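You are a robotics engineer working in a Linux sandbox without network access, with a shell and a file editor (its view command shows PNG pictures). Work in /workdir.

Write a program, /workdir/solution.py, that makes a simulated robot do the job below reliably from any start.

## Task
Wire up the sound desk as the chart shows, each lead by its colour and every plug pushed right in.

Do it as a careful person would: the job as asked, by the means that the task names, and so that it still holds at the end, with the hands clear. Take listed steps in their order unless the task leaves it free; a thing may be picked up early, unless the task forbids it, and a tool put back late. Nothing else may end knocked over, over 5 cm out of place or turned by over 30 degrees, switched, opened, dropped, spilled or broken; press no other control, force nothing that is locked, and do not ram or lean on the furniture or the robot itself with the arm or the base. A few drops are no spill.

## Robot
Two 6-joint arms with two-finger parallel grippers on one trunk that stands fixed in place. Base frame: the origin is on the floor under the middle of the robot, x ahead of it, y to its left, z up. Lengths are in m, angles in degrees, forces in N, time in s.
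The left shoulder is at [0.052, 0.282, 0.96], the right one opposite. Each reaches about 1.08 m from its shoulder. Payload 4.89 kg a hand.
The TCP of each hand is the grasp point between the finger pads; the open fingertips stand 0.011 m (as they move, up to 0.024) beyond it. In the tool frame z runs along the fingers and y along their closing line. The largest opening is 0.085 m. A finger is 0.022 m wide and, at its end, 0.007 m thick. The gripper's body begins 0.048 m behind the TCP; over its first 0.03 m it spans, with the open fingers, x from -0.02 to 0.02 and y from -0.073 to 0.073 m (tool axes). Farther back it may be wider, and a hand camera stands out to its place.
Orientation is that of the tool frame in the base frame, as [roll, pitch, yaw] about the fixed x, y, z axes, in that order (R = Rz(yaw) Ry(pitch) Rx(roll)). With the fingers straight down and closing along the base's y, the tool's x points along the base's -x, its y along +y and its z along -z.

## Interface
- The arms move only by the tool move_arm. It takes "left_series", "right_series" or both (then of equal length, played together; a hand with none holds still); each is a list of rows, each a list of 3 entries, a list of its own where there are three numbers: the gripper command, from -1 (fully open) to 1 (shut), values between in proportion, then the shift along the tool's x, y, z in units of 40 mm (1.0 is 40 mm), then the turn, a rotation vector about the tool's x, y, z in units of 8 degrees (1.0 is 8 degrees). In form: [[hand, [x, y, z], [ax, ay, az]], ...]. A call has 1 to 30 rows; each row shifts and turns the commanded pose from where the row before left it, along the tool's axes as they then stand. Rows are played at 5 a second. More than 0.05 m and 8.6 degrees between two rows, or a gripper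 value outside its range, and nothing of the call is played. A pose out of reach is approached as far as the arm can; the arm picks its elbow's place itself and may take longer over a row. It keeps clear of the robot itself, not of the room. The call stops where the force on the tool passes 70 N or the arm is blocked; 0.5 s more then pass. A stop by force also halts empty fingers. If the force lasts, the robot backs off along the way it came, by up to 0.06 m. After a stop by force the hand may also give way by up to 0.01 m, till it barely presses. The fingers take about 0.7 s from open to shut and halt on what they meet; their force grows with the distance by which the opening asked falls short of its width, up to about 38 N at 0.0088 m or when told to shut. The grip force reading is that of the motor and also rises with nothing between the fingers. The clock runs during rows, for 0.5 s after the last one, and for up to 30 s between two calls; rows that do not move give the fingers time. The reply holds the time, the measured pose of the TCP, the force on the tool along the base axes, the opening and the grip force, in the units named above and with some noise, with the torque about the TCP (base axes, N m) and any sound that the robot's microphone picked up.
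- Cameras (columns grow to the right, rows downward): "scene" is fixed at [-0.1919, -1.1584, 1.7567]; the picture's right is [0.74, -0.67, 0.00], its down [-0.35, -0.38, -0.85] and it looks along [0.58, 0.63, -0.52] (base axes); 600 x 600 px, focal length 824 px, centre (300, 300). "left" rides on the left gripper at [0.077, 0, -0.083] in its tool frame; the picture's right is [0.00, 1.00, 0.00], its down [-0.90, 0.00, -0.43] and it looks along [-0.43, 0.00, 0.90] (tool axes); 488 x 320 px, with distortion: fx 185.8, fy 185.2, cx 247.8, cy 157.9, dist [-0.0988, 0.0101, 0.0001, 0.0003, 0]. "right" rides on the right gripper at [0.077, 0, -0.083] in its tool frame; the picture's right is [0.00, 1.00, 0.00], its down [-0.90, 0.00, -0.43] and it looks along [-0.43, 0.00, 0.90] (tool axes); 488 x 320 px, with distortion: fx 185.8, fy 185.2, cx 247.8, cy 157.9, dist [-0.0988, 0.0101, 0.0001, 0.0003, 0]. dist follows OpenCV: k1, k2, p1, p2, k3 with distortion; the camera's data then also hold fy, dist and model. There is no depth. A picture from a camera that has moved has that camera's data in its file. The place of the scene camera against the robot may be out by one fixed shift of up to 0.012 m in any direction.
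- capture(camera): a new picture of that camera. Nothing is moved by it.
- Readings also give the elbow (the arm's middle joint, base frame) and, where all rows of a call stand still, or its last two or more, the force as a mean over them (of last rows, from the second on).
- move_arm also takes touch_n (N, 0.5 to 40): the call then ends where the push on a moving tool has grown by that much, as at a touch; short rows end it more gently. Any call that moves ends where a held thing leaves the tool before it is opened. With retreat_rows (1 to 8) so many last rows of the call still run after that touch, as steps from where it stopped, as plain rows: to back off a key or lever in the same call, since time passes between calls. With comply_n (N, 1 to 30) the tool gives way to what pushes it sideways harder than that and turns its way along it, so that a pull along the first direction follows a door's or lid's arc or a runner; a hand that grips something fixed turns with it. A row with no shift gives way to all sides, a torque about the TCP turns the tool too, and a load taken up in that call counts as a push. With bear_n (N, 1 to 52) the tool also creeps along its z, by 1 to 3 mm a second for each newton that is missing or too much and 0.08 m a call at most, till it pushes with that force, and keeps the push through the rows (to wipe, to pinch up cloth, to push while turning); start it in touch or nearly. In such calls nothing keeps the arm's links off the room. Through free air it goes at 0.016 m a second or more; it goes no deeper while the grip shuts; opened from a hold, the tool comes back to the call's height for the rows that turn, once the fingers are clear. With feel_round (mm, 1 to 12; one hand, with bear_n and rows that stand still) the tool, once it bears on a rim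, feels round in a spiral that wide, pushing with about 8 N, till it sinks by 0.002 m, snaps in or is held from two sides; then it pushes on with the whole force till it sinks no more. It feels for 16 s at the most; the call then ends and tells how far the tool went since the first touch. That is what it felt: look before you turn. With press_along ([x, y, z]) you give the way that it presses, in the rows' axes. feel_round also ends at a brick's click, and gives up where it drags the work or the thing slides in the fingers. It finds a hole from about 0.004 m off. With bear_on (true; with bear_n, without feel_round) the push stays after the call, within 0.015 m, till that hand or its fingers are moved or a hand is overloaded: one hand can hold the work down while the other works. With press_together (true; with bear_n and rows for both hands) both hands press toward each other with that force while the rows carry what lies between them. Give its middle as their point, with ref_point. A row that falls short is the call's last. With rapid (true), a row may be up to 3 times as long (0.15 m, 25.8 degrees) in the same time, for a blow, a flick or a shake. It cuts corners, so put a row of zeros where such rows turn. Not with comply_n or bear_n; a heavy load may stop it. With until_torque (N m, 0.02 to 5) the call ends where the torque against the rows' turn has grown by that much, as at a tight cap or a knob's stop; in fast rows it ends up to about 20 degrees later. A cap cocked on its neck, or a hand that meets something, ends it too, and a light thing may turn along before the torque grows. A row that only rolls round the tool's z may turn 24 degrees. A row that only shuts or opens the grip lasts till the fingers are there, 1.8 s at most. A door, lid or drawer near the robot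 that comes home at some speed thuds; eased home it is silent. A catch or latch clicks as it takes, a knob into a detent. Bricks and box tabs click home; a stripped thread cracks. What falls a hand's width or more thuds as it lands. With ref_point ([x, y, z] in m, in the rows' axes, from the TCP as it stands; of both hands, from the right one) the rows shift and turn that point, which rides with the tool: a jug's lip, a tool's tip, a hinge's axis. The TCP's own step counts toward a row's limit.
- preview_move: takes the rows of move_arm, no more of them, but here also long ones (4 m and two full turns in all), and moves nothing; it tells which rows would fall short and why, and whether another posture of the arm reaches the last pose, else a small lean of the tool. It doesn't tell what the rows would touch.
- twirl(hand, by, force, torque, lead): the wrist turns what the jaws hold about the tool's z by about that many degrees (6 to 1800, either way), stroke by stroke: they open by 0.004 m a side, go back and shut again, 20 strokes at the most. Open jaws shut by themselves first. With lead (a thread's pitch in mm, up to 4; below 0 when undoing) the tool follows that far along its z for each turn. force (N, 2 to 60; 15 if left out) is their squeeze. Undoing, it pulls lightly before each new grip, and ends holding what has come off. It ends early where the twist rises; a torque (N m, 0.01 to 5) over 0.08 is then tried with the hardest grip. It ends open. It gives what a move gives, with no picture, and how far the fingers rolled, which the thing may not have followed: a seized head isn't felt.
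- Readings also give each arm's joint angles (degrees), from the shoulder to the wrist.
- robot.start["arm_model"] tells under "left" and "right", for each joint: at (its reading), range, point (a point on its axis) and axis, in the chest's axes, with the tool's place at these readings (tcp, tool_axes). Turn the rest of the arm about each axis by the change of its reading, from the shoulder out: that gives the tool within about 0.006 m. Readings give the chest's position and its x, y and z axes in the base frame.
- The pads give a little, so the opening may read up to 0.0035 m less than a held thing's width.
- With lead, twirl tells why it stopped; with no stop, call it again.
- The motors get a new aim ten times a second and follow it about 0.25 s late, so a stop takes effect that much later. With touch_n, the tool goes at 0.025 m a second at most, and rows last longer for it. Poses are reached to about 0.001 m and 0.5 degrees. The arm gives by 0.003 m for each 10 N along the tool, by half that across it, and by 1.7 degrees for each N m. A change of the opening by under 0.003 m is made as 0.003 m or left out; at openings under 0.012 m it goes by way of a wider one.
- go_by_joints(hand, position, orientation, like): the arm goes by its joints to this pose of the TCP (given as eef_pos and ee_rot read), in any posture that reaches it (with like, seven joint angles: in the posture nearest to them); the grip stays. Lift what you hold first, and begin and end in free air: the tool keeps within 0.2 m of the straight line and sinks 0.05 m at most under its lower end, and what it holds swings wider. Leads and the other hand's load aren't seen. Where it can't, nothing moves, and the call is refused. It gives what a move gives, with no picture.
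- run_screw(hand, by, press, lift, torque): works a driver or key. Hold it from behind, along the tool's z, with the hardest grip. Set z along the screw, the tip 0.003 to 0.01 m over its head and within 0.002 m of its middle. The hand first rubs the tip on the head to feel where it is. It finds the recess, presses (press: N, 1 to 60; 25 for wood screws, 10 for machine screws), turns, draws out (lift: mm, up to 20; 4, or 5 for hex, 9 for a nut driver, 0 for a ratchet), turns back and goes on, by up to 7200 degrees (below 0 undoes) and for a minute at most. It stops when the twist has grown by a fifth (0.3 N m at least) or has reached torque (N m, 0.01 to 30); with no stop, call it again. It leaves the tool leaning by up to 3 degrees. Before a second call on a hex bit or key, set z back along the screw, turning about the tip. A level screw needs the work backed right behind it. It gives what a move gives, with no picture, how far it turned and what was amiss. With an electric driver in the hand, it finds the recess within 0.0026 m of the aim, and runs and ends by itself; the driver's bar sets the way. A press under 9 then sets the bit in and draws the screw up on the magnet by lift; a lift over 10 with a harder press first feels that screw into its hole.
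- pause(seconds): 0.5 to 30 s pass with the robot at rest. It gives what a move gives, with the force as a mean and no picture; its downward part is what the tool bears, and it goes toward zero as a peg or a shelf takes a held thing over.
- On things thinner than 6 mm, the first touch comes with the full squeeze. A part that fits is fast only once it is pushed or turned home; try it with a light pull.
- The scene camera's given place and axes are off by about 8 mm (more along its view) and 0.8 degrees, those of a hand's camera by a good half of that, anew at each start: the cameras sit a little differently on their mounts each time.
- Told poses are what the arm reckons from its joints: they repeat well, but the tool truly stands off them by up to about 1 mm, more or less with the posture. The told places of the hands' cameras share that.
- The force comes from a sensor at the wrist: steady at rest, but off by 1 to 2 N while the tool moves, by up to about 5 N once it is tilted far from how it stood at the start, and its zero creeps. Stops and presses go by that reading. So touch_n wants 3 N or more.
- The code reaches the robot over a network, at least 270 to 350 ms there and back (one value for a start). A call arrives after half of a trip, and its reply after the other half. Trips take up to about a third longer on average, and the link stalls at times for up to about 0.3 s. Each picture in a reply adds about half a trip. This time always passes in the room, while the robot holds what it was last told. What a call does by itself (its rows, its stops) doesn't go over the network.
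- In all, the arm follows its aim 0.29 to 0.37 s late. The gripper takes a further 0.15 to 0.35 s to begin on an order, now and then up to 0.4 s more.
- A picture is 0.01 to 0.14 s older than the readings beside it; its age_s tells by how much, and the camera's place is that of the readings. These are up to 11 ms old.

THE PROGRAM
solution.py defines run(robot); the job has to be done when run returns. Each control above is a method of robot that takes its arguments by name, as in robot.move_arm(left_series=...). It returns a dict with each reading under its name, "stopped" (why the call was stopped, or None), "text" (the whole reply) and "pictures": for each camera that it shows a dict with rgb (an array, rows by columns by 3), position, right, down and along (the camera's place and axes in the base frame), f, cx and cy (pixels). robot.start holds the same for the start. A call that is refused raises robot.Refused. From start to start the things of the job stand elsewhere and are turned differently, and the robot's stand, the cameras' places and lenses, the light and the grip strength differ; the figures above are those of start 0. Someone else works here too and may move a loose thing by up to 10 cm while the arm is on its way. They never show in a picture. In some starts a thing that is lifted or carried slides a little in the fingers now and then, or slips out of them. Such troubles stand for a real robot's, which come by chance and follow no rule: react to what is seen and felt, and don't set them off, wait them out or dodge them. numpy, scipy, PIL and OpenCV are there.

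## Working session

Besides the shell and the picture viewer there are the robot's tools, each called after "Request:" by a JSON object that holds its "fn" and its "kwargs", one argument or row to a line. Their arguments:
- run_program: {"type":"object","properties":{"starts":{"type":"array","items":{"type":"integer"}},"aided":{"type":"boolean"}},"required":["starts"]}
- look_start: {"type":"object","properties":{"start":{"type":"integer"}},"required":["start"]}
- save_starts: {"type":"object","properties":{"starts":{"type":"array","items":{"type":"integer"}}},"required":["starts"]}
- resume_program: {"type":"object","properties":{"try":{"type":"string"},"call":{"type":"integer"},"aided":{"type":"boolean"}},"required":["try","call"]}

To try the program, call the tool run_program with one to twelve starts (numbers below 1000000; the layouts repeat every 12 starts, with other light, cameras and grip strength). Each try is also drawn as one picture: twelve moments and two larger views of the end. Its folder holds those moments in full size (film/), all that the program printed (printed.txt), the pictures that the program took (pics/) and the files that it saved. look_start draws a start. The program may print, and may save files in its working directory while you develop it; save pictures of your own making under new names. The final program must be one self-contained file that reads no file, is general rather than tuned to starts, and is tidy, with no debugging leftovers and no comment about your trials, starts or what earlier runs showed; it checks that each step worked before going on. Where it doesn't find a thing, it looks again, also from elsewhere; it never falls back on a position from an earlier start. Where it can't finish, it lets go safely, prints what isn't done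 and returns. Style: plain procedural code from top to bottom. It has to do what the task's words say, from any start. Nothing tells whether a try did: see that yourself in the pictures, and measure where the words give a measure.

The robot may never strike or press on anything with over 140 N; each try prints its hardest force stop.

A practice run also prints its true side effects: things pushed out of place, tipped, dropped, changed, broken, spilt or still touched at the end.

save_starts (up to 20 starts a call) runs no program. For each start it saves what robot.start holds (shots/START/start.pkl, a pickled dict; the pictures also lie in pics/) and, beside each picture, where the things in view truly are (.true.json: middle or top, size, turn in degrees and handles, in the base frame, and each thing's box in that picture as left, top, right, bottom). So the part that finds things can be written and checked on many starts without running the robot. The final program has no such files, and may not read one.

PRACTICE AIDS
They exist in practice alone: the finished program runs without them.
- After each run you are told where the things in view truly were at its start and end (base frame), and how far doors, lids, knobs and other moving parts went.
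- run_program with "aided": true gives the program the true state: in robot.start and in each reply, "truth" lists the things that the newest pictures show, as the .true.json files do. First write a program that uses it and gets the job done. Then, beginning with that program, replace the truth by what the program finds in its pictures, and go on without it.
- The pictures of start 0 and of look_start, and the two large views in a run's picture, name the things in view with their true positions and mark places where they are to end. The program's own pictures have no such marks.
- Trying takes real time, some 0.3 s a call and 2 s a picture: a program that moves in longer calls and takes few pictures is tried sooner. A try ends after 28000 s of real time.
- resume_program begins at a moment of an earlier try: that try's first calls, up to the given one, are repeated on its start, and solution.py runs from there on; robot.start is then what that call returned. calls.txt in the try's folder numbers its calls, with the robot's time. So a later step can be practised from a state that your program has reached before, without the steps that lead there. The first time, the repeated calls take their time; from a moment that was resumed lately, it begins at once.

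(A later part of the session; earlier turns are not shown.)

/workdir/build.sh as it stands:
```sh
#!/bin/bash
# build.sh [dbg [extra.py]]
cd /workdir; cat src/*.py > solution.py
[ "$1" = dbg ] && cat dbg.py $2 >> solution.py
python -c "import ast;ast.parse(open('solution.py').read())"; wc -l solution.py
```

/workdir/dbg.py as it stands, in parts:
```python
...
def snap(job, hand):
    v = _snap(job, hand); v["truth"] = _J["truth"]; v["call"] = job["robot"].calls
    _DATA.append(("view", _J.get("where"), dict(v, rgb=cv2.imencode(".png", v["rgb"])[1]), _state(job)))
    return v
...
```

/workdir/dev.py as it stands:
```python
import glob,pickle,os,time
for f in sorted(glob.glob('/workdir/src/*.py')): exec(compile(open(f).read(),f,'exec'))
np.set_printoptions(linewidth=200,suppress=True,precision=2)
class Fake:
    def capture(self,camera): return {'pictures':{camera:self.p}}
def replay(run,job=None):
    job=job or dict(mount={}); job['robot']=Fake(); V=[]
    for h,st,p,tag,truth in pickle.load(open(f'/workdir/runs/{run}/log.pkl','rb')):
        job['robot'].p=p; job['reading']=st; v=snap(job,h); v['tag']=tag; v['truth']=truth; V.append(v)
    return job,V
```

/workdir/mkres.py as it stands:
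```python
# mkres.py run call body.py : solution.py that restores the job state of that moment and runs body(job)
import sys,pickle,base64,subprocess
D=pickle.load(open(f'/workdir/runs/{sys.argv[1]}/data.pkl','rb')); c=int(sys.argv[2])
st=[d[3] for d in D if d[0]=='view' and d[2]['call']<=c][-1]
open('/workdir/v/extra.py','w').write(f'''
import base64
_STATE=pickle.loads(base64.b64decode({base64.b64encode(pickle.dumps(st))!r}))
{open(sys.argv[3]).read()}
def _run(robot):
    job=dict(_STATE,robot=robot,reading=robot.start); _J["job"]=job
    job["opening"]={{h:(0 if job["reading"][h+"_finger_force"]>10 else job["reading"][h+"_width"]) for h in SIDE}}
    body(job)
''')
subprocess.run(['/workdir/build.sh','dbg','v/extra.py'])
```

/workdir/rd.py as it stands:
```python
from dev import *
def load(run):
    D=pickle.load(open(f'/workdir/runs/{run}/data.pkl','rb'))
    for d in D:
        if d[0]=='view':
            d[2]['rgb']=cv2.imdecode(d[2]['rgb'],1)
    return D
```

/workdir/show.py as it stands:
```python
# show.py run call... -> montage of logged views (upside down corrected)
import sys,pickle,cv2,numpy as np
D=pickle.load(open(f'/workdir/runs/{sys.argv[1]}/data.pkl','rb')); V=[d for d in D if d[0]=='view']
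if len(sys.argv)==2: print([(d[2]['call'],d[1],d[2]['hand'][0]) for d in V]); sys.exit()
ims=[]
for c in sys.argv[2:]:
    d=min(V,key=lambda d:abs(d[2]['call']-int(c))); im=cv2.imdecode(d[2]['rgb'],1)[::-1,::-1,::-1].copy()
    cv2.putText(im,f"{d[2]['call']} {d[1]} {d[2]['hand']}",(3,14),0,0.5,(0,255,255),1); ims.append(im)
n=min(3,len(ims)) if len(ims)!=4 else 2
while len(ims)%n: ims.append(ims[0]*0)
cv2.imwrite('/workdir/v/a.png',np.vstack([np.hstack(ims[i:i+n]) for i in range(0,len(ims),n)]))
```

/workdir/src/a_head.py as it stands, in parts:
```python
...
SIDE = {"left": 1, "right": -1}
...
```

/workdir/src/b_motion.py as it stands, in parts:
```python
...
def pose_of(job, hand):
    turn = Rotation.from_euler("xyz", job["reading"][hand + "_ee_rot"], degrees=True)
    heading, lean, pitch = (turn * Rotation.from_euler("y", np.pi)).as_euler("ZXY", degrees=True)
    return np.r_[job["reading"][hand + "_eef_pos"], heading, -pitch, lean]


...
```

```bash
cd /workdir && awk '$1>=930 && $1<=1170' runs/015_start21/log.txt | cut -c1-170 | grep -v "fit 0" | head -150
```

```text
 931.2   #474 let_go r [818.9  -4.  789.2] [-0.   5.3  0. ] err [0. 0. 0.] F [-0.1, -0.5, -0.3] w 0.0236   
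 933.0   #475 let_go r [818.7  -3.8 910.2] [-0.   5.3  0. ] err [-0.2  0.2  0.1] F [-0.2, -1.1, 0.0] w 0.0236   
 935.9   #476 look_down l [735.4 199.1 969.6] [-0.2 -5.9 -0.2] err [ 0.1  0.2 -0.5] F [-0.1, 0.0, 0.1] w 0.0   
 935.9 STEP {'colour': 'blue', 'hand': 'right', 'grip': [0.703, -0.167, 0.747, -67.06], 'from_plug': 0.12, 'is_plug': False, 'socket': None, 'rest': None, 'cost': 8.85, '
 941.2   #479 pick_up r [ 703.8 -167.2  833.5] [-66.9   0.1  -0. ] err [ 0.8  0.1 -0.1] F [-0.7, 0.0, 0.1] w 0.024   
 943.5   #481 pick_up r [ 701.9 -167.5  771.9] [-66.9   0.1  -0. ] err [-0.6  0.   0.3] F [0.2, -0.9, 0.0] w 0.024   
 945.2   #482 pick_up r [ 702.3 -167.6  764.2] [-66.9   0.1  -0. ] err [-0.2 -0.1  6.6] F [-0.1, -0.9, 1.1] w 0.024 {'touch_n': 3}  stopped in row 5 (right hand): the for
 946.4   #483 pick_up r [ 702.4 -167.8  765.3] [-67.4  -0.6   0.1] err [-0.1 -0.3  0.3] F [-0.2, -0.5, 0.2] w 0.024   
 948.5   #484 pick_up r [ 702.4 -167.9  765.2] [-67.4  -0.6   0.1] err [0. 0. 0.] F [-0.2, -0.5, 0.3] w 0.0028   
 951.2   #485 take_step r [ 781.6 -193.9  793.5] [-109.6    0.4    0.2] err [-0.3  0.5 -0.1] F [-1.0, -0.8, 0.7] w 0.0028   
 952.4   #486 put_down r [ 782.6 -194.   773.1] [-110.1   -0.3   -0.1] err [0.7 0.4 1.5] F [0.8, -0.8, 1.9] w 0.0028   
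 953.9   #487 put_down r [ 782.8 -193.9  770.1] [-110.1   -0.     0.2] err [ 0.9  0.5 10.5] F [0.1, -1.2, 2.3] w 0.0028 {'touch_n': 3}  stopped in row 4 (right hand): the
 955.8   #488 put_down r [ 781.8 -194.7  769.1] [-110.1   -0.1    0.2] err [0. 0. 0.] F [-2.1, -0.8, 0.3] w 0.0236   
 957.5   #489 let_go r [ 782.  -193.7  910.1] [-110.1   -0.1    0.2] err [0.2 1.  0. ] F [-0.3, -1.2, 0.2] w 0.024   
 962.1   #490 look_down l [735.3 199.  970.6] [ 0.2 -5.9  0.2] err [0.  0.1 0.5] F [0.1, -0.2, -0.1] w 0.0   
 962.1 STEP {'colour': 'blue', 'hand': 'right', 'grip': [0.755, -0.298, 0.747, -82.752], 'from_plug': 0, 'is_plug': True, 'socket': 6, 'rest': None, 'cost': 0.53} cpu 0.3
 967.0   #493 look_at_box r [780.4 -80.  855.4] [ 0.1 19.9 -0.1] err [-0.1 -0.   0.3] F [-1.3, -0.5, 0.3] w 0.0848   
 969.1   #495 look_at_box r [ 781.  -129.9  855.1] [ 0.1 19.9 -0.1] err [0.5 0.1 0. ] F [-0.6, -0.9, -0.3] w 0.0848   
 969.1 BOX 3 [ 866.99  -147.234  774.394    0.598    0.441] cpu 0.9
 974.3   #497 pick_up r [ 753.9 -292.6  835.5] [-82.8   7.9   0.2] err [-0.8  0.8 -0.7] F [-0.2, -0.1, 0.0] w 0.0236   
 976.7   #499 pick_up r [ 753.  -292.8  774.4] [-81.5   8.    0.1] err [ 0.2 -0.4  0.2] F [-0.1, -0.5, 0.1] w 0.0236   
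 978.6   #500 pick_up r [ 752.8 -292.3  765.6] [-81.5   7.9   0.1] err [0.  0.1 5.4] F [-0.5, -0.5, 0.8] w 0.024 {'touch_n': 3}  stopped in row 5 (right hand): the force 
 979.7   #501 pick_up r [ 753.  -292.6  766.6] [-81.    7.9   0.1] err [ 0.2 -0.2  0.2] F [-0.1, -0.6, 0.1] w 0.0236   
 981.9   #502 pick_up r [ 753.1 -292.5  766.6] [-81.    8.3  -0.2] err [0. 0. 0.] F [-0.1, -0.6, 0.5] w 0.0136   
 985.9   #503 take_step r [ 790.8 -106.4  823.9] [0.6 7.8 0.4] err [-0.7 -0.4  0.1] F [-0.8, -0.8, -0.6] w 0.014   
 987.4   #504 start_plug r [ 810.7 -105.9  794.1] [0.5 8.3 0.1] err [ 0.2 -0.1  0.3] F [-0.6, -1.2, 0.6] w 0.0136   
 988.5   #505 start_plug r [ 810.9 -105.7  794. ] [ 0.6  8.  -0.3] err [0.4 0.1 0.2] F [-0.8, -0.6, 0.3] w 0.0136   
 990.8   #506 start_plug r [ 818.6 -105.4  794.4] [ 0.6  8.1 -0.3] err [-5.8  0.3  0.6] F [-1.1, -1.0, -0.5] w 0.0136 {'touch_n': 5}  stopped in row 7 (right hand): the f
 991.9   #507 press r [ 818.9 -105.5  794.9] [ 1.1  7.3 -0.1] err [-2.7 -0.1  0.5] F [-9.9, -1.5, 3.0] w 0.0136   
 993.0   #508 press r [ 819.  -105.5  795. ] [ 0.8  7.  -0.1] err [-2.9  0.1 -0.9] F [-19.1, -3.7, 4.1] w 0.0136   
 994.1   #509 press r [ 819.  -105.5  795.1] [1.  7.9 0. ] err [6.3 0.1 0.1] F [-0.9, -0.8, -0.7] w 0.0136   
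 994.1 PRESS 18 N False short 22.4
 995.3   #510 start_plug r [ 810.  -106.6  791.5] [0.4 7.9 0. ] err [-0.5 -0.8 -0.3] F [0.0, -1.0, 0.0] w 0.0136   
 996.4   #511 start_plug r [ 810.7 -105.4  791.3] [0.5 7.9 0. ] err [ 0.2  0.4 -0.5] F [0.5, -1.1, 0.1] w 0.0136   
 998.5   #512 start_plug r [ 818.4 -105.4  792.5] [0.5 7.9 0. ] err [-6.   0.3  0.7] F [-1.3, -0.3, -0.6] w 0.0136 {'touch_n': 5}  stopped in row 6 (right hand): the forc
 999.6   #513 start_plug r [ 810.8 -106.1  795.5] [ 1.   8.3 -0.2] err [ 0.3 -0.3 -0.3] F [-0.5, -1.1, -0.4] w 0.0136   
1000.9   #514 start_plug r [ 809.8 -105.4  796.3] [0.5 7.9 0. ] err [-0.7  0.4  0.5] F [-0.2, -1.1, -0.3] w 0.0136   
1003.4   #515 start_plug r [ 820.2 -106.2  796.3] [0.5 7.9 0. ] err [-4.2 -0.5  0.5] F [-0.8, -0.5, -0.4] w 0.0136 {'touch_n': 5}  stopped in row 8 (right hand): the forc
1004.5   #516 press r [ 820.3 -106.3  796.4] [0.5 7.6 0. ] err [-2.9 -0.1  0.1] F [-11.3, -0.3, 4.1] w 0.0136   
1005.6   #517 press r [ 824.7 -105.8  796.9] [0.5 7.7 0.1] err [ 1.4  0.4 -0.8] F [-5.5, -0.1, 2.3] w 0.0136   
1006.8   #518 press r [ 825.  -105.8  797.3] [0.5 7.2 0. ] err [-2.7 -0.1 -0.3] F [-14.8, -1.2, 2.5] w 0.0136   
1007.9   #519 press r [ 824.8 -105.9  796.8] [0.6 7.9 0.1] err [ 4.7 -0.1 -0.5] F [0.1, 2.3, -1.7] w 0.0136   
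1007.9 PRESS 14 N False short 16.7
1009.2   #520 start_plug r [ 809.5 -104.3  794.4] [0.5 7.9 0. ] err [-1.  -0.5  0.6] F [-0.6, -0.9, -0.3] w 0.0136   
1010.4   #521 start_plug r [ 810.9 -103.8  794.2] [0.5 7.9 0. ] err [0.4 0.  0.4] F [-0.5, -1.0, -0.2] w 0.0136   
1012.5   #522 start_plug r [ 818.1 -103.1  793.4] [0.5 7.8 0.1] err [-6.3  0.6 -0.4] F [-1.2, -0.7, 0.1] w 0.0136 {'touch_n': 5}  stopped in row 6 (right hand): the force
1013.6   #523 start_plug r [ 810.4 -108.5  794.2] [ 0.6  8.2 -0.1] err [-0.1 -0.7  0.4] F [0.6, -0.7, -0.2] w 0.0136   
1014.7   #524 start_plug r [ 810.6 -107.6  794.2] [ 0.6  8.2 -0.1] err [0.1 0.2 0.4] F [0.4, -0.6, -0.4] w 0.0136   
1016.9   #525 start_plug r [ 818.4 -107.3  793.5] [ 0.6  8.2 -0.1] err [-6.   0.4 -0.3] F [-0.8, -0.9, -0.4] w 0.0136 {'touch_n': 5}  stopped in row 6 (right hand): the f
1018.1   #526 start_plug r [ 810.1 -104.1  792.1] [0.5 7.8 0.1] err [-0.4 -0.3  0.3] F [-0.2, -1.7, 0.1] w 0.0136   
1019.3   #527 start_plug r [ 810.5 -103.3  791.7] [ 1.   8.1 -0.1] err [ 0.   0.5 -0.1] F [-0.3, -1.3, 0.1] w 0.0136   
1021.3   #528 start_plug r [ 818.1 -103.7  791.5] [ 0.6  8.1 -0.2] err [-6.3 -0.  -0.3] F [-1.4, -0.7, -0.4] w 0.0136 {'touch_n': 5}  stopped in row 6 (right hand): the f
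1022.5   #529 start_plug r [ 810.7 -108.1  791.4] [0.6 8.  0.6] err [ 0.2 -0.3 -0.4] F [0.1, -0.9, -0.3] w 0.0136   
1023.7   #530 start_plug r [ 810.6 -108.1  791.9] [ 0.6  8.1 -0.3] err [ 0.1 -0.3  0.1] F [0.2, -1.3, -0.2] w 0.0136   
1025.8   #531 start_plug r [ 818.2 -107.3  792.3] [ 0.6  8.1 -0.3] err [-6.2  0.4  0.5] F [-1.6, -1.2, -0.4] w 0.0136 {'touch_n': 5}  stopped in row 6 (right hand): the f
1027.0   #532 start_plug r [ 810.2 -104.3  795.1] [0.6 7.7 0. ] err [-0.3 -0.5 -0.7] F [-0.4, -1.0, -0.2] w 0.0136   
1028.2   #533 start_plug r [ 810.7 -103.7  796.3] [0.6 8.  0.4] err [0.2 0.1 0.5] F [-0.5, -0.9, -0.9] w 0.0136   
1030.5   #534 start_plug r [ 820.3 -104.5  796.2] [0.4 8.3 0.1] err [-4.1 -0.8  0.4] F [-1.6, -2.7, -0.7] w 0.0136 {'touch_n': 5}  stopped in row 7 (right hand): the forc
1031.6   #535 press r [ 823.2 -105.   796.2] [ 0.5  8.2 -0.2] err [-0.1 -0.5  0. ] F [-2.6, -5.6, 1.3] w 0.0136   
1032.7   #536 press r [ 824.7 -104.8  796.5] [ 0.6  7.9 -0.2] err [-1.5  0.9 -0.2] F [-5.1, -4.0, -0.3] w 0.0136   
1033.8   #537 press r [ 825.  -104.8  796.7] [ 0.6  7.6 -0.2] err [-2.7  0.3  0. ] F [-13.2, -5.4, 1.7] w 0.0136   
1035.0   #538 press r [ 824.8 -104.8  796.4] [ 0.6  8.1 -0.2] err [ 3.9  0.  -0.3] F [-3.5, -3.8, -0.2] w 0.0136   
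1035.0 PRESS 12 N False short 16.7
1036.1   #539 start_plug r [ 810.8 -107.4  796.3] [0.9 8.3 0. ] err [0.3 0.4 0.5] F [-0.2, -0.5, 0.0] w 0.0136   
1037.2   #540 start_plug r [ 811.1 -107.7  796.2] [0.3 7.8 0.3] err [0.6 0.1 0.4] F [-0.5, -0.6, -0.6] w 0.0136   
1039.5   #541 start_plug r [ 819.6 -107.2  796.2] [0.5 7.7 0.2] err [-4.8  0.5  0.4] F [-1.2, 0.3, -0.1] w 0.0136 {'touch_n': 5}  stopped in row 7 (right hand): the force
1040.6   #542 press r [ 821.1 -106.2  796.2] [0.9 8.  0.2] err [-1.5  1.   0. ] F [-3.8, 3.2, 0.6] w 0.0136   
1041.7   #543 press r [ 824.5 -106.   796.2] [0.9 8.  0.1] err [ 0.4 -0.6 -0.2] F [-2.7, 2.0, -0.1] w 0.0136   
1042.8   #544 press r [ 825.2 -105.8  796.3] [ 0.8  7.7 -0. ] err [-2.3 -0.3  0.1] F [-12.6, 0.6, 3.0] w 0.0136   
1043.9   #545 press r [ 825.  -105.9  795.8] [0.8 8.3 0.1] err [ 3.8 -0.  -0.5] F [1.9, 2.1, 0.3] w 0.0136   
1043.9 PRESS 11 N False short 16.4
1045.2   #546 start_plug r [ 809.7 -107.3  789.2] [ 0.3  7.7 -0.1] err [-0.8 -1.5 -0.1] F [0.3, -0.8, -0.6] w 0.0136   
1046.4   #547 start_plug r [ 811.  -105.4  789.3] [ 0.8  7.6 -0.1] err [0.5 0.4 0. ] F [-0.4, -1.2, 0.1] w 0.0136   
1048.6   #548 start_plug r [ 818.5 -105.4  789.5] [ 0.8  7.9 -0.4] err [-5.9  0.3  0.2] F [-1.4, -0.7, -0.6] w 0.0136 {'touch_n': 5}  stopped in row 7 (right hand): the f
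1049.7   #549 press r [ 818.6 -105.2  789.6] [0.4 7.8 0.1] err [-2.9  0.2  0.1] F [-10.5, -1.0, 0.9] w 0.0136   
1050.8   #550 press r [ 818.4 -104.9  789.8] [0.3 7.4 0. ] err [-3.2  0.3 -0.3] F [-19.3, -3.3, 3.0] w 0.0136   
1051.9   #551 press r [ 818.  -105.8  789.9] [ 0.5  8.4 -0.1] err [ 5.9 -0.9  0.1] F [-1.1, -0.8, -0.1] w 0.0136   
1051.9 PRESS 18 N False short 23.5
1053.0   #552 start_plug r [ 810.3 -105.8  797.8] [0.5 7.9 0.2] err [-0.2  0.  -0.5] F [0.3, -1.3, -0.4] w 0.0136   
1054.2   #553 start_plug r [ 810.3 -106.1  798.8] [0.5 7.9 0.1] err [-0.2 -0.3  0.5] F [0.1, -1.4, -0.9] w 0.0136   
1056.5   #554 start_plug r [ 819.3 -105.9  797.5] [0.6 7.9 0. ] err [-5.1 -0.2 -0.8] F [0.0, -1.2, -1.0] w 0.0136 {'touch_n': 5}  stopped in row 8 (right hand): the force
1057.6   #555 press r [ 820.7 -105.3  797. ] [ 0.6  7.4 -0.1] err [-1.6  0.6 -0.5] F [-4.4, -1.2, -2.0] w 0.0136   
1058.7   #556 press r [ 824.7 -105.5  795.9] [ 0.6  7.3 -0.1] err [ 1.  -0.2 -0.9] F [-3.3, -0.7, -3.3] w 0.0136   
1059.9   #557 press r [ 825.3 -105.4  796.1] [ 0.6  7.2 -0.1] err [-2.4 -0.1  0.7] F [-9.3, -2.4, -2.1] w 0.0136   
1061.0   #558 press r [ 825.6 -105.3  796.3] [ 0.6  6.8 -0.2] err [-2.7  0.3  0.3] F [-18.5, -2.6, -0.2] w 0.0136   
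1062.2   #559 press r [ 825.3 -105.5  795.8] [ 0.6  7.6 -0.1] err [ 6.2 -0.1 -0.5] F [-0.2, 0.4, -4.7] w 0.0136   
1062.2 PRESS 19 N False short 16.1
1062.2 FAIL start_plug the hole of RECORDER LEFT was not found
1062.2 FAIL take_step the hole of RECORDER LEFT was not found
1066.8   #560 let_go r [ 755.1 -293.9  776. ] [-82.5   8.2   0.4] err [ 0.4 -0.5  1.8] F [-0.7, -0.5, 0.1] w 0.0136   
1068.7   #561 let_go r [ 754.4 -293.1  765.9] [-82.6   8.2   0.3] err [-0.3  0.3  3.7] F [-0.1, -0.6, 1.3] w 0.0136 {'touch_n': 3}  stopped in row 5 (right hand): the for
1070.7   #562 let_go r [ 754.4 -293.1  765.9] [-82.6   8.1   0.3] err [0. 0. 0.] F [-0.2, -0.7, 0.4] w 0.0244   
1072.3   #563 let_go r [ 755.1 -294.5  909.8] [-82.6   8.1   0.3] err [ 0.7 -1.4 -0.3] F [-0.3, -1.1, -0.7] w 0.0244   
1076.3   #564 look_at_box r [782.5 -79.6 855. ] [-0.2 19.8  0. ] err [ 0.5  0.6 -0.1] F [-1.2, -0.7, 0.4] w 0.0848   
1078.6   #566 look_at_box r [ 781.7 -129.5  855.5] [-0.2 19.8  0. ] err [-0.3  0.7  0.4] F [-1.1, -0.5, -0.3] w 0.0848   
1078.6 BOX 3 [ 857.81  -148.42   774.828    3.989    0.762] cpu 0.6
1078.6 STANDOUT 6 None
1082.4   #568 look_down l [754.8 269.2 969.7] [ 0.1 -6.1 -0.2] err [-0.5  0.3 -0.4] F [0.0, 0.4, -0.2] w 0.0   
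1082.4 STEP {'colour': 'blue', 'hand': 'right', 'grip': [0.756, -0.298, 0.747, -82.252], 'from_plug': 0, 'is_plug': True, 'socket': 6, 'rest': None, 'cost': 4.35} cpu 0.1
1086.5   #571 look_at_box r [773.1 -81.3 854.7] [-0.  19.9  0. ] err [ 0.3  0.2 -0.4] F [-0.5, -0.9, 0.3] w 0.0852   
1088.8   #573 look_at_box r [ 772.8 -131.5  855.5] [-0.  19.9  0. ] err [-0.   0.   0.4] F [-0.6, -0.9, 0.0] w 0.0852   
1088.8 BOX 3 [ 858.614 -148.623  774.277    3.554    0.481] cpu 0.8
1092.1   #575 back_up r [ 826.1 -107.1  792.3] [-0.1 20.3  0. ] err [ 0.1 -0.3  0.4] F [-0.9, -0.6, 0.4] w 0.0304   
1094.5   #576 back_up r [ 841.  -106.8  792.1] [ 0.6 20.   0.1] err [-14.4  -0.1   0.2] F [-0.4, -1.0, 0.0] w 0.0304 {'touch_n': 12}  stopped in row 8 (right hand): the f
1096.0   #577 back_up r [ 822.7 -107.   831.9] [ 0.1 20.1  0.1] err [-0.3 -0.1  0. ] F [-0.7, -1.4, -0.4] w 0.0304   
1098.5   #578 look_at_box r [773.3 -81.8 854.4] [ 0.1 20.  -0.4] err [-0.3 -0.3 -0.7] F [-0.5, -0.6, 0.3] w 0.0848   
1100.8   #580 look_at_box r [ 774.1 -131.4  855.2] [-0.5 19.9  0.3] err [0.5 0.1 0.1] F [-0.7, -0.2, 0.1] w 0.0848   
1100.8 BOX 3 [ 862.367 -147.108  774.25     1.119    0.267] cpu 0.7
1105.9   #582 pick_up r [ 755.9 -293.4  836. ] [-82.    8.2   0. ] err [ 0.5 -0.1 -0.2] F [-0.2, -0.7, 0.5] w 0.0244   
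1108.2   #584 pick_up r [ 754.4 -293.6  774.4] [-79.7   7.8   0.1] err [ 0.4 -0.   0.2] F [-0.2, -0.8, 0.9] w 0.0244   
1110.1   #585 pick_up r [ 753.8 -293.2  765.3] [-79.7   7.8   0.1] err [-0.2  0.4  5.1] F [-0.2, -0.8, 1.4] w 0.0244 {'touch_n': 3}  stopped in row 5 (right hand): the fo
1111.2   #586 pick_up r [ 754.1 -293.3  766.5] [-79.6   8.2  -0.2] err [0.1 0.3 0.4] F [0.4, -0.4, -0.1] w 0.0244   
1113.4   #587 pick_up r [ 754.2 -293.4  766.3] [-79.6   8.2  -0.2] err [0. 0. 0.] F [-0.1, -0.6, 0.4] w 0.0136   
1117.3   #588 take_step r [ 787.  -107.   822.6] [0.9 8.2 0.2] err [ 0.5 -0.4 -0.9] F [-0.5, -1.6, 0.0] w 0.0136   
1118.9   #589 start_plug r [ 805.2 -107.   793.9] [ 0.8  7.9 -0.2] err [-0.3 -0.8  0.4] F [-0.9, -0.5, 0.1] w 0.0136   
1120.0   #590 start_plug r [ 805.4 -105.8  793.8] [ 1.4  7.9 -0.2] err [-0.1  0.4  0.3] F [-0.8, -0.9, 0.1] w 0.0136   
1122.3   #591 start_plug r [ 813.3 -106.5  793.3] [1.3 8.2 0.2] err [-6.2 -0.6 -0.2] F [-0.6, -0.8, -0.6] w 0.0136 {'touch_n': 5}  stopped in row 7 (right hand): the forc
1123.5   #592 start_plug r [ 805.4 -106.1  791.6] [ 0.8  7.9 -0.3] err [-0.1  0.1  0.1] F [0.4, -0.8, -0.1] w 0.0136   
1124.6   #593 start_plug r [ 805.6 -105.9  791.7] [1.5 8.2 0.2] err [0.1 0.3 0.2] F [0.0, -1.2, 0.1] w 0.0136   
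1126.9   #594 start_plug r [ 814.3 -105.9  791.3] [ 1.   7.8 -0.2] err [-5.2  0.  -0.2] F [-0.2, -1.2, -0.6] w 0.0136 {'touch_n': 5}  stopped in row 7 (right hand): the f
1128.0   #595 press r [ 815.5 -105.6  791.5] [ 1.1  7.6 -0.2] err [-1.8  0.2  0.2] F [-5.3, -1.2, 0.0] w 0.0136   
1129.1   #596 press r [ 817.8 -105.   791.5] [ 1.1  7.5 -0.2] err [-0.7  0.5 -0.2] F [-9.3, -1.2, 1.1] w 0.0136   
1130.2   #597 press r [ 818.  -104.9  791.9] [ 1.1  7.1 -0.2] err [-2.8 -0.  -0.2] F [-17.5, -1.7, 2.7] w 0.0136   
1131.4   #598 press r [ 817.4 -105.9  792.4] [ 1.1  7.9 -0.2] err [ 5.5 -0.9  0.5] F [-0.3, -1.0, -0.2] w 0.0136   
1131.4 PRESS 17 N False short 19.0
1132.5   #599 start_plug r [ 805.2 -106.4  795.1] [1.  8.1 0.3] err [-0.3 -0.2 -0.4] F [-0.4, -1.4, -0.7] w 0.0136   
1133.6   #600 start_plug r [ 805.2 -106.2  794.9] [ 1.1  7.8 -0.2] err [-0.3  0.  -0.6] F [0.0, -1.3, -0.7] w 0.0136   
1136.4   #601 start_plug r [ 819.1 -105.6  796.6] [1.  8.  0.2] err [-0.4  0.3  1.1] F [-1.4, -0.4, -0.7] w 0.0136 {'touch_n': 5}  stopped in row 8 (right hand): the forc
1137.5   #602 press r [ 821.7 -104.8  797.1] [1.2 8.2 0.3] err [-0.4  0.7  0.5] F [-2.1, 1.5, 1.4] w 0.0136   
1138.7   #603 press r [ 823.7 -104.7  796.8] [1.2 7.9 0.3] err [-1.  -0.4 -0.8] F [-5.8, 1.1, 1.2] w 0.0136   
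1139.8   #604 press r [ 824.  -104.5  797. ] [1.1 7.5 0.2] err [-2.7 -0.3 -0.3] F [-15.2, -0.5, 3.4] w 0.0136   
1140.9   #605 press r [ 823.8 -104.7  796.6] [1.2 8.1 0.3] err [ 4.6 -0.1 -0.4] F [0.2, 1.9, -1.1] w 0.0136   
1140.9 PRESS 14 N False short 12.6
1142.8   #606 push_home r [ 823.8 -104.7  796.5] [1.2 8.1 0.3] err [0. 0. 0.] F [-0.8, -0.9, -0.5] w 0.0204   
1144.2   #607 push_home r [ 795.5 -106.7  789.2] [ 1.2  4.9 -0.1] err [-0.9 -0.3  0.8] F [0.2, -0.7, 0.2] w 0.0204   
1146.1   #608 push_home r [ 795.7 -106.7  789.2] [ 1.2  4.9 -0.1] err [0. 0. 0.] F [0.3, -1.0, -0.2] w 0.0104   
1147.3   #609 press r [ 798.5 -106.8  788.5] [ 1.2  4.8 -0.1] err [-0.2 -0.2 -0.7] F [-0.2, -0.4, 0.6] w 0.0104   
1148.4   #610 press r [ 799.4 -106.4  788.6] [ 1.2  4.5 -0.1] err [-2.1  0.2 -0.1] F [-5.4, -0.9, -0.3] w 0.0104   
1149.5   #611 press r [ 800.2 -106.7  787.9] [ 1.1  3.9 -0.2] err [-2.2 -0.4 -0.8] F [-16.4, -3.3, 0.1] w 0.0108   
1150.6   #612 press r [ 800.6 -106.9  787.6] [ 1.   3.4 -0.2] err [-2.6  0.2 -0.6] F [-23.3, -3.5, -0.2] w 0.0108   
1151.8   #613 press r [ 801.  -107.1  787. ] [ 1.   3.  -0.3] err [-2.6  0.3 -1. ] F [-28.6, -4.1, -1.2] w 0.0108   
1152.9   #614 press r [ 801.6 -108.3  786.5] [ 0.9  2.5 -0.4] err [-2.4 -0.6 -0.7] F [-37.9, -5.8, -0.4] w 0.0112   
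1154.1   #615 press r [ 802.1 -109.1  786.1] [ 0.8  2.  -0.5] err [-2.5  0.2 -0.9] F [-43.3, -7.8, -0.5] w 0.0116   
1155.2   #616 press r [ 802.8 -110.5  785.5] [ 0.7  1.6 -0.6] err [-2.3  0.  -1.2] F [-49.4, -7.3, -0.5] w 0.0116   
1156.3   #617 press r [ 800.3 -110.4  789.3] [ 1.1  4.3 -0.1] err [14.9  0.3  3.8] F [-5.2, -1.7, -0.8] w 0.0104   
1156.3 PRESS 50 N False short 19.8
1157.6   #618 push_home r [ 796.4 -110.7  790.6] [ 1.2  4.9 -0.1] err [ 2.1 -0.2  1.3] F [0.1, -1.0, -0.1] w 0.0104   
1157.6 FAIL push_home the plug did not go home in RECORDER LEFT
1157.6 FAIL take_step the plug did not go home in RECORDER LEFT
1159.5   #619 let_go r [ 796.5 -110.6  790.6] [ 1.2  4.9 -0.1] err [0. 0. 0.] F [0.5, -0.8, -0.2] w 0.0244   
```

```bash
cd /workdir && python show.py 015_start23 70 72 100 102 141 143 && python - <<'E'
import cv2
im=cv2.imread('/workdir/v/a.png'); print(im.shape)
E
```

```text
(640, 1464, 3)
```

View /workdir/v/a.png

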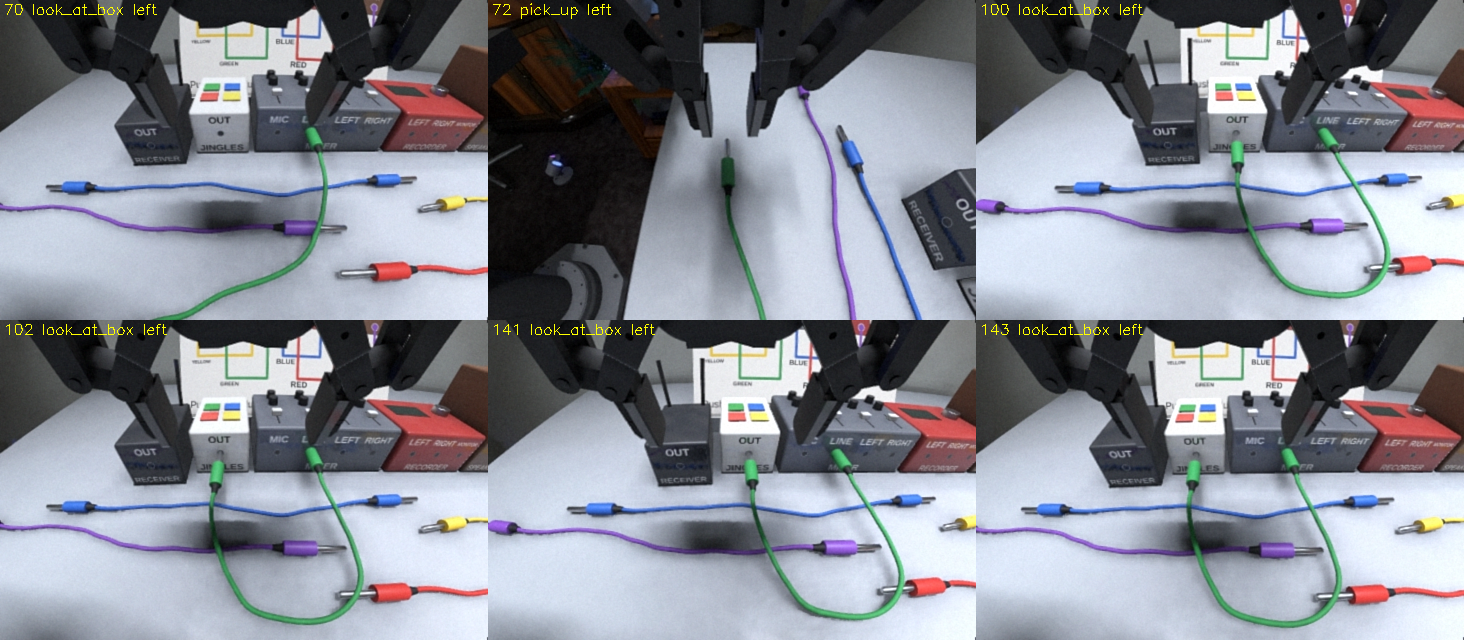

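```bash
cd /workdir && cat > t20.py <<'E'
import sys,pickle,numpy as np
np.set_printoptions(linewidth=200,suppress=True,precision=4)
for run in sys.argv[1:]:
    D=pickle.load(open(f'/workdir/runs/{run}/data.pkl','rb')); print('==',run)
    step=None
    for d in D:
        if d[0]=='step': step=d[2]
        elif d[1]=='pick_up' and d[2]['truth']:
            T=[t for t in d[2]['truth'] if t['name']==step['colour']+' plug']
            if not T: continue
            t=min(T,key=lambda t:np.linalg.norm(np.array(t['centre'][:2])-step['grip'][:2]))
            print(d[2]['call'],step['colour'],step['hand'],step['socket'],{k:v for k,v in t.items() if k not in('name','box','size')})
E
python t20.py 015_start12 015_start14 015_start21 015_start23
```

```text
== 015_start12
30 red right 5 {'centre': [0.659, -0.343, 0.747], 'yaw': 178.0, 'tilt': 90, 'foot_top_z': [0.739, 0.755]}
72 red right 7 {'centre': [0.683, -0.316, 0.747], 'yaw': 5.0, 'tilt': 90, 'foot_top_z': [0.739, 0.755]}
110 green left 3 {'centre': [0.631, 0.013, 0.747], 'yaw': 130.0, 'tilt': 90, 'foot_top_z': [0.74, 0.754]}
155 green left 1 {'centre': [0.673, 0.302, 0.747], 'yaw': -7.0, 'tilt': 90, 'foot_top_z': [0.739, 0.755]}
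189 yellow right None {'centre': [0.858, -0.456, 0.747], 'yaw': -177.0, 'tilt': 90, 'foot_top_z': [0.739, 0.755]}
211 yellow left 2 {'centre': [0.652, 0.011, 0.747], 'yaw': -3.0, 'tilt': 90, 'foot_top_z': [0.74, 0.754]}
259 yellow left 0 {'centre': [0.684, 0.327, 0.747], 'yaw': -20.0, 'tilt': 90, 'foot_top_z': [0.739, 0.755]}
293 blue left None {'centre': [0.818, 0.422, 0.747], 'yaw': 173.0, 'tilt': 90, 'foot_top_z': [0.737, 0.756]}
315 blue right 4 {'centre': [0.654, -0.011, 0.747], 'yaw': -2.0, 'tilt': 90, 'foot_top_z': [0.74, 0.754]}
357 blue right 6 {'centre': [0.688, -0.249, 0.747], 'yaw': -160.0, 'tilt': 90, 'foot_top_z': [0.739, 0.755]}
391 purple left None {'centre': [0.866, 0.391, 0.747], 'yaw': -13.0, 'tilt': 90, 'foot_top_z': [0.74, 0.754]}
413 purple right 8 {'centre': [0.651, -0.011, 0.747], 'yaw': -175.0, 'tilt': 90, 'foot_top_z': [0.74, 0.754]}
464 purple right 9 {'centre': [0.675, -0.464, 0.747], 'yaw': -177.0, 'tilt': 90, 'foot_top_z': [0.738, 0.756]}
== 015_start14
30 red right 5 {'centre': [0.629, -0.042, 0.747], 'yaw': 8.0, 'tilt': 90, 'foot_top_z': [0.739, 0.755]}
73 red right 7 {'centre': [0.68, -0.266, 0.747], 'yaw': -153.0, 'tilt': 90, 'foot_top_z': [0.738, 0.756]}
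110 green left 3 {'centre': [0.724, 0.397, 0.747], 'yaw': -170.0, 'tilt': 90, 'foot_top_z': [0.739, 0.755]}
162 green left 1 {'centre': [0.742, 0.275, 0.747], 'yaw': 146.0, 'tilt': 90, 'foot_top_z': [0.737, 0.757]}
196 purple left None {'centre': [0.678, 0.402, 0.747], 'yaw': 5.0, 'tilt': 90, 'foot_top_z': [0.74, 0.754]}
218 purple right 8 {'centre': [0.652, -0.012, 0.747], 'yaw': -175.0, 'tilt': 90, 'foot_top_z': [0.74, 0.754]}
269 purple right 9 {'centre': [0.694, -0.437, 0.747], 'yaw': -157.0, 'tilt': 90, 'foot_top_z': [0.738, 0.756]}
303 yellow right None {'centre': [0.902, -0.51, 0.747], 'yaw': 3.0, 'tilt': 90, 'foot_top_z': [0.739, 0.755]}
325 yellow left 2 {'centre': [0.655, 0.011, 0.747], 'yaw': -8.0, 'tilt': 90, 'foot_top_z': [0.739, 0.755]}
374 yellow left 0 {'centre': [0.695, 0.341, 0.747], 'yaw': -23.0, 'tilt': 90, 'foot_top_z': [0.739, 0.755]}
409 blue left None {'centre': [0.844, 0.37, 0.747], 'yaw': 179.0, 'tilt': 90, 'foot_top_z': [0.739, 0.755]}
431 blue right 6 {'centre': [0.653, -0.011, 0.747], 'yaw': -1.0, 'tilt': 90, 'foot_top_z': [0.74, 0.754]}
473 blue left 4 {'centre': [0.65, 0.159, 0.747], 'yaw': -175.0, 'tilt': 90, 'foot_top_z': [0.739, 0.755]}
== 015_start21
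30 green left 3 {'centre': [0.61, -0.017, 0.747], 'yaw': 136.0, 'tilt': 90, 'foot_top_z': [0.74, 0.754]}
78 green left 1 {'centre': [0.662, 0.308, 0.747], 'yaw': 0.0, 'tilt': 90, 'foot_top_z': [0.739, 0.756]}
116 red right 5 {'centre': [0.71, -0.08, 0.747], 'yaw': 9.0, 'tilt': 90, 'foot_top_z': [0.739, 0.755]}
158 red right 7 {'centre': [0.668, -0.312, 0.747], 'yaw': -177.0, 'tilt': 90, 'foot_top_z': [0.738, 0.756]}
192 yellow right None {'centre': [0.835, -0.509, 0.747], 'yaw': -176.0, 'tilt': 90, 'foot_top_z': [0.739, 0.755]}
214 yellow left 2 {'centre': [0.651, 0.011, 0.747], 'yaw': -5.0, 'tilt': 90, 'foot_top_z': [0.74, 0.754]}
263 yellow left 0 {'centre': [0.69, 0.333, 0.747], 'yaw': -22.0, 'tilt': 90, 'foot_top_z': [0.739, 0.756]}
318 purple left None {'centre': [0.849, 0.445, 0.747], 'yaw': -2.0, 'tilt': 90, 'foot_top_z': [0.739, 0.755]}
340 purple right 8 {'centre': [0.652, -0.013, 0.747], 'yaw': -174.0, 'tilt': 90, 'foot_top_z': [0.739, 0.756]}
384 purple right 9 {'centre': [0.69, -0.446, 0.747], 'yaw': -159.0, 'tilt': 90, 'foot_top_z': [0.738, 0.756]}
420 blue left None {'centre': [0.822, 0.357, 0.747], 'yaw': 132.0, 'tilt': 90, 'foot_top_z': [0.74, 0.754]}
442 blue right 4 {'centre': [0.652, -0.011, 0.747], 'yaw': -137.0, 'tilt': 90, 'foot_top_z': [0.74, 0.754]}
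480 blue right None {'centre': [0.757, -0.273, 0.761], 'yaw': -158.0, 'tilt': 96, 'foot_top_z': [0.748, 0.774]}
498 blue right 6 {'centre': [0.755, -0.305, 0.748], 'yaw': -113.0, 'tilt': 80, 'foot_top_z': [0.735, 0.762]}
583 blue right 6 {'centre': [0.756, -0.307, 0.748], 'yaw': -129.0, 'tilt': 80, 'foot_top_z': [0.735, 0.762]}
== 015_start23
30 green left 3 {'centre': [0.615, -0.147, 0.747], 'yaw': 127.0, 'tilt': 90, 'foot_top_z': [0.74, 0.754]}
72 green left 1 {'centre': [0.661, 0.209, 0.747], 'yaw': 1.0, 'tilt': 90, 'foot_top_z': [0.739, 0.755]}
171 red right 5 {'centre': [0.692, -0.47, 0.747], 'yaw': 174.0, 'tilt': 90, 'foot_top_z': [0.74, 0.754]}
216 red right 7 {'centre': [0.67, -0.414, 0.747], 'yaw': 0.0, 'tilt': 90, 'foot_top_z': [0.739, 0.755]}
254 yellow right 2 {'centre': [0.8, -0.586, 0.747], 'yaw': -176.0, 'tilt': 90, 'foot_top_z': [0.739, 0.755]}
```

```bash
cd /workdir && awk '$1>=452 && $1<=600' runs/015_start23/log.txt | cut -c1-150 | grep -v "fit 0" | head -40; cat > x1.py <<'E'
def body(job):
    for h in SIDE:
        v=snap(job,h)
        if h=="left":
            print(pose_of(job,h))
            for t in _J["truth"]:
                if "green" in t["name"] or "jing" in t["name"].lower(): print(t)
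E
python mkres.py 015_start23 79 x1.py
```

```text
 452.2   #246 look_down l [755.9 169.  970.8] [ 0.  -6.  -0.2] err [ 0.   0.1 -0.5] F [-0.5, 0.2, 0.4] w 0.0   
 452.2 STEP {'colour': 'yellow', 'hand': 'right', 'grip': [0.8, -0.579, 0.748, -84.191], 'from_plug': 0, 'is_plug': True, 'socket': 2, 'rest': [0.668,
 458.4   #249 look_at_box r [782.7   5.9 855. ] [-0.2 19.5 -0.1] err [ 0.7 -0.7 -1.3] F [-1.1, 0.4, 0.2] w 0.0852   
 460.8   #251 look_at_box r [781.6 -42.3 856.6] [-0.2 20.2  0. ] err [-0.4  1.1  0.3] F [0.2, 2.0, -0.3] w 0.0852   
 460.8 BOX 2 [866.584 -81.296 775.45    0.158   0.312] cpu 1.3
 467.0   #253 pick_up r [ 802.4 -573.9  836.3] [-83.9   8.3  -0. ] err [ 2.7 -0.2 -1. ] F [-1.0, 0.7, -0.5] w 0.0245   
 469.6   #255 pick_up r [ 799.8 -570.2  776.3] [-86.4   7.6  -0.2] err [-0.  0.  1.] F [0.0, 1.0, -0.2] w 0.0245   
 471.6   #256 pick_up r [ 799.7 -570.2  765.9] [-86.4   7.9   0.2] err [-0.1  0.   4.6] F [0.5, 0.4, 0.5] w 0.0245 {'touch_n': 3}  stopped in row 5 (r
 472.8   #257 pick_up r [ 799.8 -570.1  767.1] [-86.4   8.    0.2] err [-0.   0.1  0.4] F [0.7, 0.3, -0.8] w 0.0245   
 474.8   #258 pick_up r [ 799.8 -570.1  767.4] [-86.4   8.3  -0.1] err [0. 0. 0.] F [0.5, -0.6, -0.3] w 0.0137   
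 479.1   #259 hoist r [ 736.9 -570.8  841.2] [ 0.1 50.2  0.1] err [ 0.  -0.7 -0.1] F [-0.3, 2.1, -0.7] w 0.0137   
 493.9   #260 hoist r [ 737.8 -569.8 1185.2] [-0.  50.1  0.1] err [ 0.9  0.3 -1.1] F [-0.6, 1.3, -1.3] w 0.0137 {'touch_n': 4}  
 504.8   #262 lay_out r [ 679.4  292.  1185.8] [ 0.  50.1  0.2] err [ 0.6 -0.8 -0.5] F [0.1, 1.5, -1.0] w 0.0137   
 507.3   #263 lay_out r [ 679.5  292.9 1151.1] [ 0.  49.8 -0.1] err [ 0.7  0.1 -0.2] F [-0.4, 1.0, -1.1] w 0.0137   
 514.3   #264 lay_out r [790.3 -18.3 825.3] [0.  8.3 0.1] err [-1.   0.2  0.4] F [-0.9, 0.6, 0.5] w 0.0137   
 515.9   #265 start_plug r [810.2 -18.6 794.1] [-0.   8.  -0.2] err [-0.1 -0.1 -0.8] F [-0.7, 0.8, 0.4] w 0.0137   
 517.2   #266 start_plug r [810.2 -18.8 795.2] [0.5 7.6 0.1] err [-0.1 -0.3  0.3] F [-1.6, 0.9, -0.2] w 0.0137   
 519.6   #267 start_plug r [818.3 -18.4 793.8] [-0.   7.6 -0.2] err [-6.   0.  -1.1] F [-0.7, 1.8, -2.4] w 0.0137 {'touch_n': 5}  stopped in row 8 (ri
 520.8   #268 start_plug r [810.  -18.7 794. ] [0.  8.6 0.2] err [-0.3 -0.2  1.1] F [0.0, 0.8, -0.6] w 0.0137   
 522.1   #269 start_plug r [810.4 -18.4 792.7] [0.5 7.9 0.1] err [ 0.1  0.1 -0.2] F [-0.8, 1.0, 0.3] w 0.0137   
 524.8   #270 start_plug r [824.1 -18.2 793.2] [0.  7.9 0.1] err [-0.2  0.2  0.3] F [-2.0, 0.5, 0.1] w 0.0137 {'touch_n': 5}  stopped in row 7 (right 
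 526.0   #271 press r [824.7 -18.1 793.4] [-0.1  7.6  0. ] err [-2.4  0.1  0.2] F [-8.5, -1.3, 0.4] w 0.0137   
 527.2   #272 press r [825.2 -18.2 793.7] [0.  7.3 0.1] err [-2.5  0.3  0.1] F [-17.7, -1.2, 4.3] w 0.0137   
 528.5   #273 press r [825.1 -18.3 793.2] [0.  7.9 0.2] err [ 5.4 -0.1 -0.5] F [1.0, 2.7, 0.1] w 0.0137   
 528.5 PRESS 16 N False short 16.2
 529.8   #274 start_plug r [809.9 -18.6 796.4] [ 0.1  8.  -0.1] err [-0.4 -0.1 -0.5] F [-0.5, -0.1, -0.8] w 0.0137   
 531.0   #275 start_plug r [810.1 -18.7 796.2] [ 0.1  8.  -0.1] err [-0.2 -0.2 -0.7] F [-0.8, 0.1, -0.6] w 0.0137   
 532.5   #276 start_plug r [810.8 -18.9 796.6] [ 0.1  8.  -0.1] err [-13.5  -0.5  -0.3] F [-0.7, 0.2, -0.3] w 0.0137 {'touch_n': 5}  stopped in row 3 
 533.7   #277 start_plug r [810.3 -16.5 795.2] [ 0.1  7.9 -0.1] err [-0.  -0.   0.3] F [-0.8, -0.1, 0.4] w 0.0137   
 535.0   #278 start_plug r [810.3 -16.5 795.2] [ 0.6  8.  -0.1] err [-0.  -0.   0.3] F [-1.9, 0.0, -0.2] w 0.0137   
 536.5   #279 start_plug r [810.4 -16.5 795. ] [ 0.5  7.9 -0.1] err [-13.9  -0.1   0.1] F [-1.9, -0.6, 0.3] w 0.0137 {'touch_n': 5}  stopped in row 3 
 537.6   #280 start_plug r [810.  -20.6 795.1] [0.  8.3 0.3] err [-0.3 -0.1  0.2] F [-0.4, 0.8, 0.0] w 0.0137   
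 538.9   #281 start_plug r [810.8 -20.7 794.7] [-0.   8.  -0.1] err [ 0.5 -0.2 -0.2] F [-0.9, 0.0, 0.4] w 0.0137   
 540.8   #282 start_plug r [815.1 -20.2 794.2] [0.5 7.8 0.1] err [-9.2  0.2 -0.7] F [-0.3, 3.0, 0.1] w 0.0137 {'touch_n': 5}  stopped in row 5 (right 
 542.0   #283 start_plug r [809.8 -16.9 793.2] [-0.   8.2 -0.2] err [-0.5 -0.4  0.3] F [0.1, -0.2, 0.3] w 0.0137   
 543.3   #284 start_plug r [810.2 -16.2 793.2] [-0.   8.2 -0.2] err [-0.1  0.3  0.3] F [-1.3, -1.1, 0.2] w 0.0137   
 544.9   #285 start_plug r [810.2 -16.2 793.3] [-0.   8.2 -0.2] err [-14.1   0.2   0.4] F [-0.6, 0.2, -0.1] w 0.0137 {'touch_n': 5}  stopped in row 3 
 546.1   #286 start_plug r [810.7 -20.7 792.2] [0.  7.8 0.1] err [ 0.4 -0.2 -0.7] F [-1.1, 0.0, -1.1] w 0.0137   
 547.3   #287 start_plug r [809.9 -19.8 793.2] [0.5 7.8 0.1] err [-0.4  0.7  0.3] F [-0.8, -0.2, -0.7] w 0.0137   
 549.0   #288 start_plug r [812.9 -20.  793.6] [0.5 7.8 0.1] err [-11.4   0.4   0.7] F [-0.8, 0.6, -0.5] w 0.0137 {'touch_n': 5}  stopped in row 4 (ri
1289 solution.py
```

Request:
{"fn": "resume_program", "kwargs": {
  "try": "015_start23",
  "call": 79,
  "aided": true
}}

```text
start 23: the program ran to its end; ended at 168 s after 2 calls; force stops 0; side effects: sound green lead a is still touched; picture: runs/016_start23/film.png
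truly, at the start (base frame, m): yellow lead middle [0.786, -0.394, 0.743]; yellow plug middle [0.77, -0.201, 0.747], turned 5.0 degrees; yellow plug middle [0.8, -0.586, 0.747], turned -176.0 degrees; green lead middle [0.657, 0.041, 0.743]; green plug middle [0.699, 0.229, 0.747], turned -9.0 degrees; green plug middle [0.615, -0.147, 0.747], turned 127.0 degrees; blue lead middle [0.804, 0.038, 0.743]; blue plug middle [0.802, 0.231, 0.747], turned -180.0 degrees; blue plug middle [0.808, -0.155, 0.747], turned 1.0 degrees; red lead middle [0.701, -0.278, 0.743]; red plug middle [0.71, -0.085, 0.747], turned -2.0 degrees; red plug middle [0.691, -0.47, 0.747], turned 177.0 degrees; purple lead middle [0.764, 0.157, 0.743]; purple plug middle [0.773, 0.349, 0.747], turned -2.0 degrees; purple plug middle [0.753, -0.036, 0.747], turned 176.0 degrees
truly, at the end (base frame, m): yellow lead middle [0.786, -0.394, 0.743]; yellow plug middle [0.77, -0.201, 0.747], turned 5.0 degrees; yellow plug middle [0.8, -0.586, 0.747], turned -176.0 degrees; green lead middle [0.74, -0.021, 0.758]; green plug middle [0.827, 0.051, 0.773], turned -64.0 degrees; green plug middle [0.861, -0.06, 0.774], turned 76.0 degrees; blue lead middle [0.804, 0.038, 0.743]; blue plug middle [0.802, 0.231, 0.747], turned -180.0 degrees; blue plug middle [0.808, -0.155, 0.747], turned 1.0 degrees; red lead middle [0.702, -0.277, 0.743]; red plug middle [0.71, -0.085, 0.747], turned 1.0 degrees; red plug middle [0.692, -0.47, 0.747], turned 174.0 degrees; purple lead middle [0.764, 0.157, 0.743]; purple plug middle [0.773, 0.349, 0.747], turned -2.0 degrees; purple plug middle [0.753, -0.036, 0.747], turned 176.0 degrees; jingle player middle [0.92, 0.052, 0.774], turned -90.0 degrees
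[0.809 0.051 0.791 0.914 7.9   0.099]
{'name': 'green lead', 'centre': [0.74, -0.021, 0.758], 'corners': [[0.794, 0.051, 0.77], [0.696, 0.011, 0.747], [0.711, -0.071, 0.752], [0.828, -0.06, 0.774]], 'top_z': 0.774}
{'name': 'green plug', 'centre': [0.827, 0.051, 0.773], 'size': [0.014, 0.014, 0.07], 'yaw': -64.0, 'tilt': 94, 'foot_top_z': [0.763, 0.784]}
{'name': 'green plug', 'centre': [0.861, -0.06, 0.774], 'size': [0.014, 0.014, 0.07], 'yaw': 75.0, 'tilt': 90, 'foot_top_z': [0.767, 0.781]}
{'name': 'jingle player', 'centre': [0.92, 0.052, 0.774], 'size': [0.07, 0.11, 0.067], 'yaw': -90.0, 'tilt': 0, 'foot_top_z': [0.74, 0.807]}
seated 1 steps 0 clock 167.1
```

```bash
cd /workdir && ls runs/016_start23/pics; python - <<'E'
from rd import *
D=load('016_start23'); v=D[0][2]
im=v['rgb'][::-1,::-1]
big=cv2.resize(im,None,fx=2,fy=2,interpolation=cv2.INTER_CUBIC)
crop=cv2.resize(im[40:200,190:290],None,fx=4,fy=4,interpolation=cv2.INTER_CUBIC)
cv2.imwrite('v/a.png',np.hstack([big,crop])[...,::-1])
E
```

```text
100_left.json
100_left.png
101_right.json
101_right.png
```

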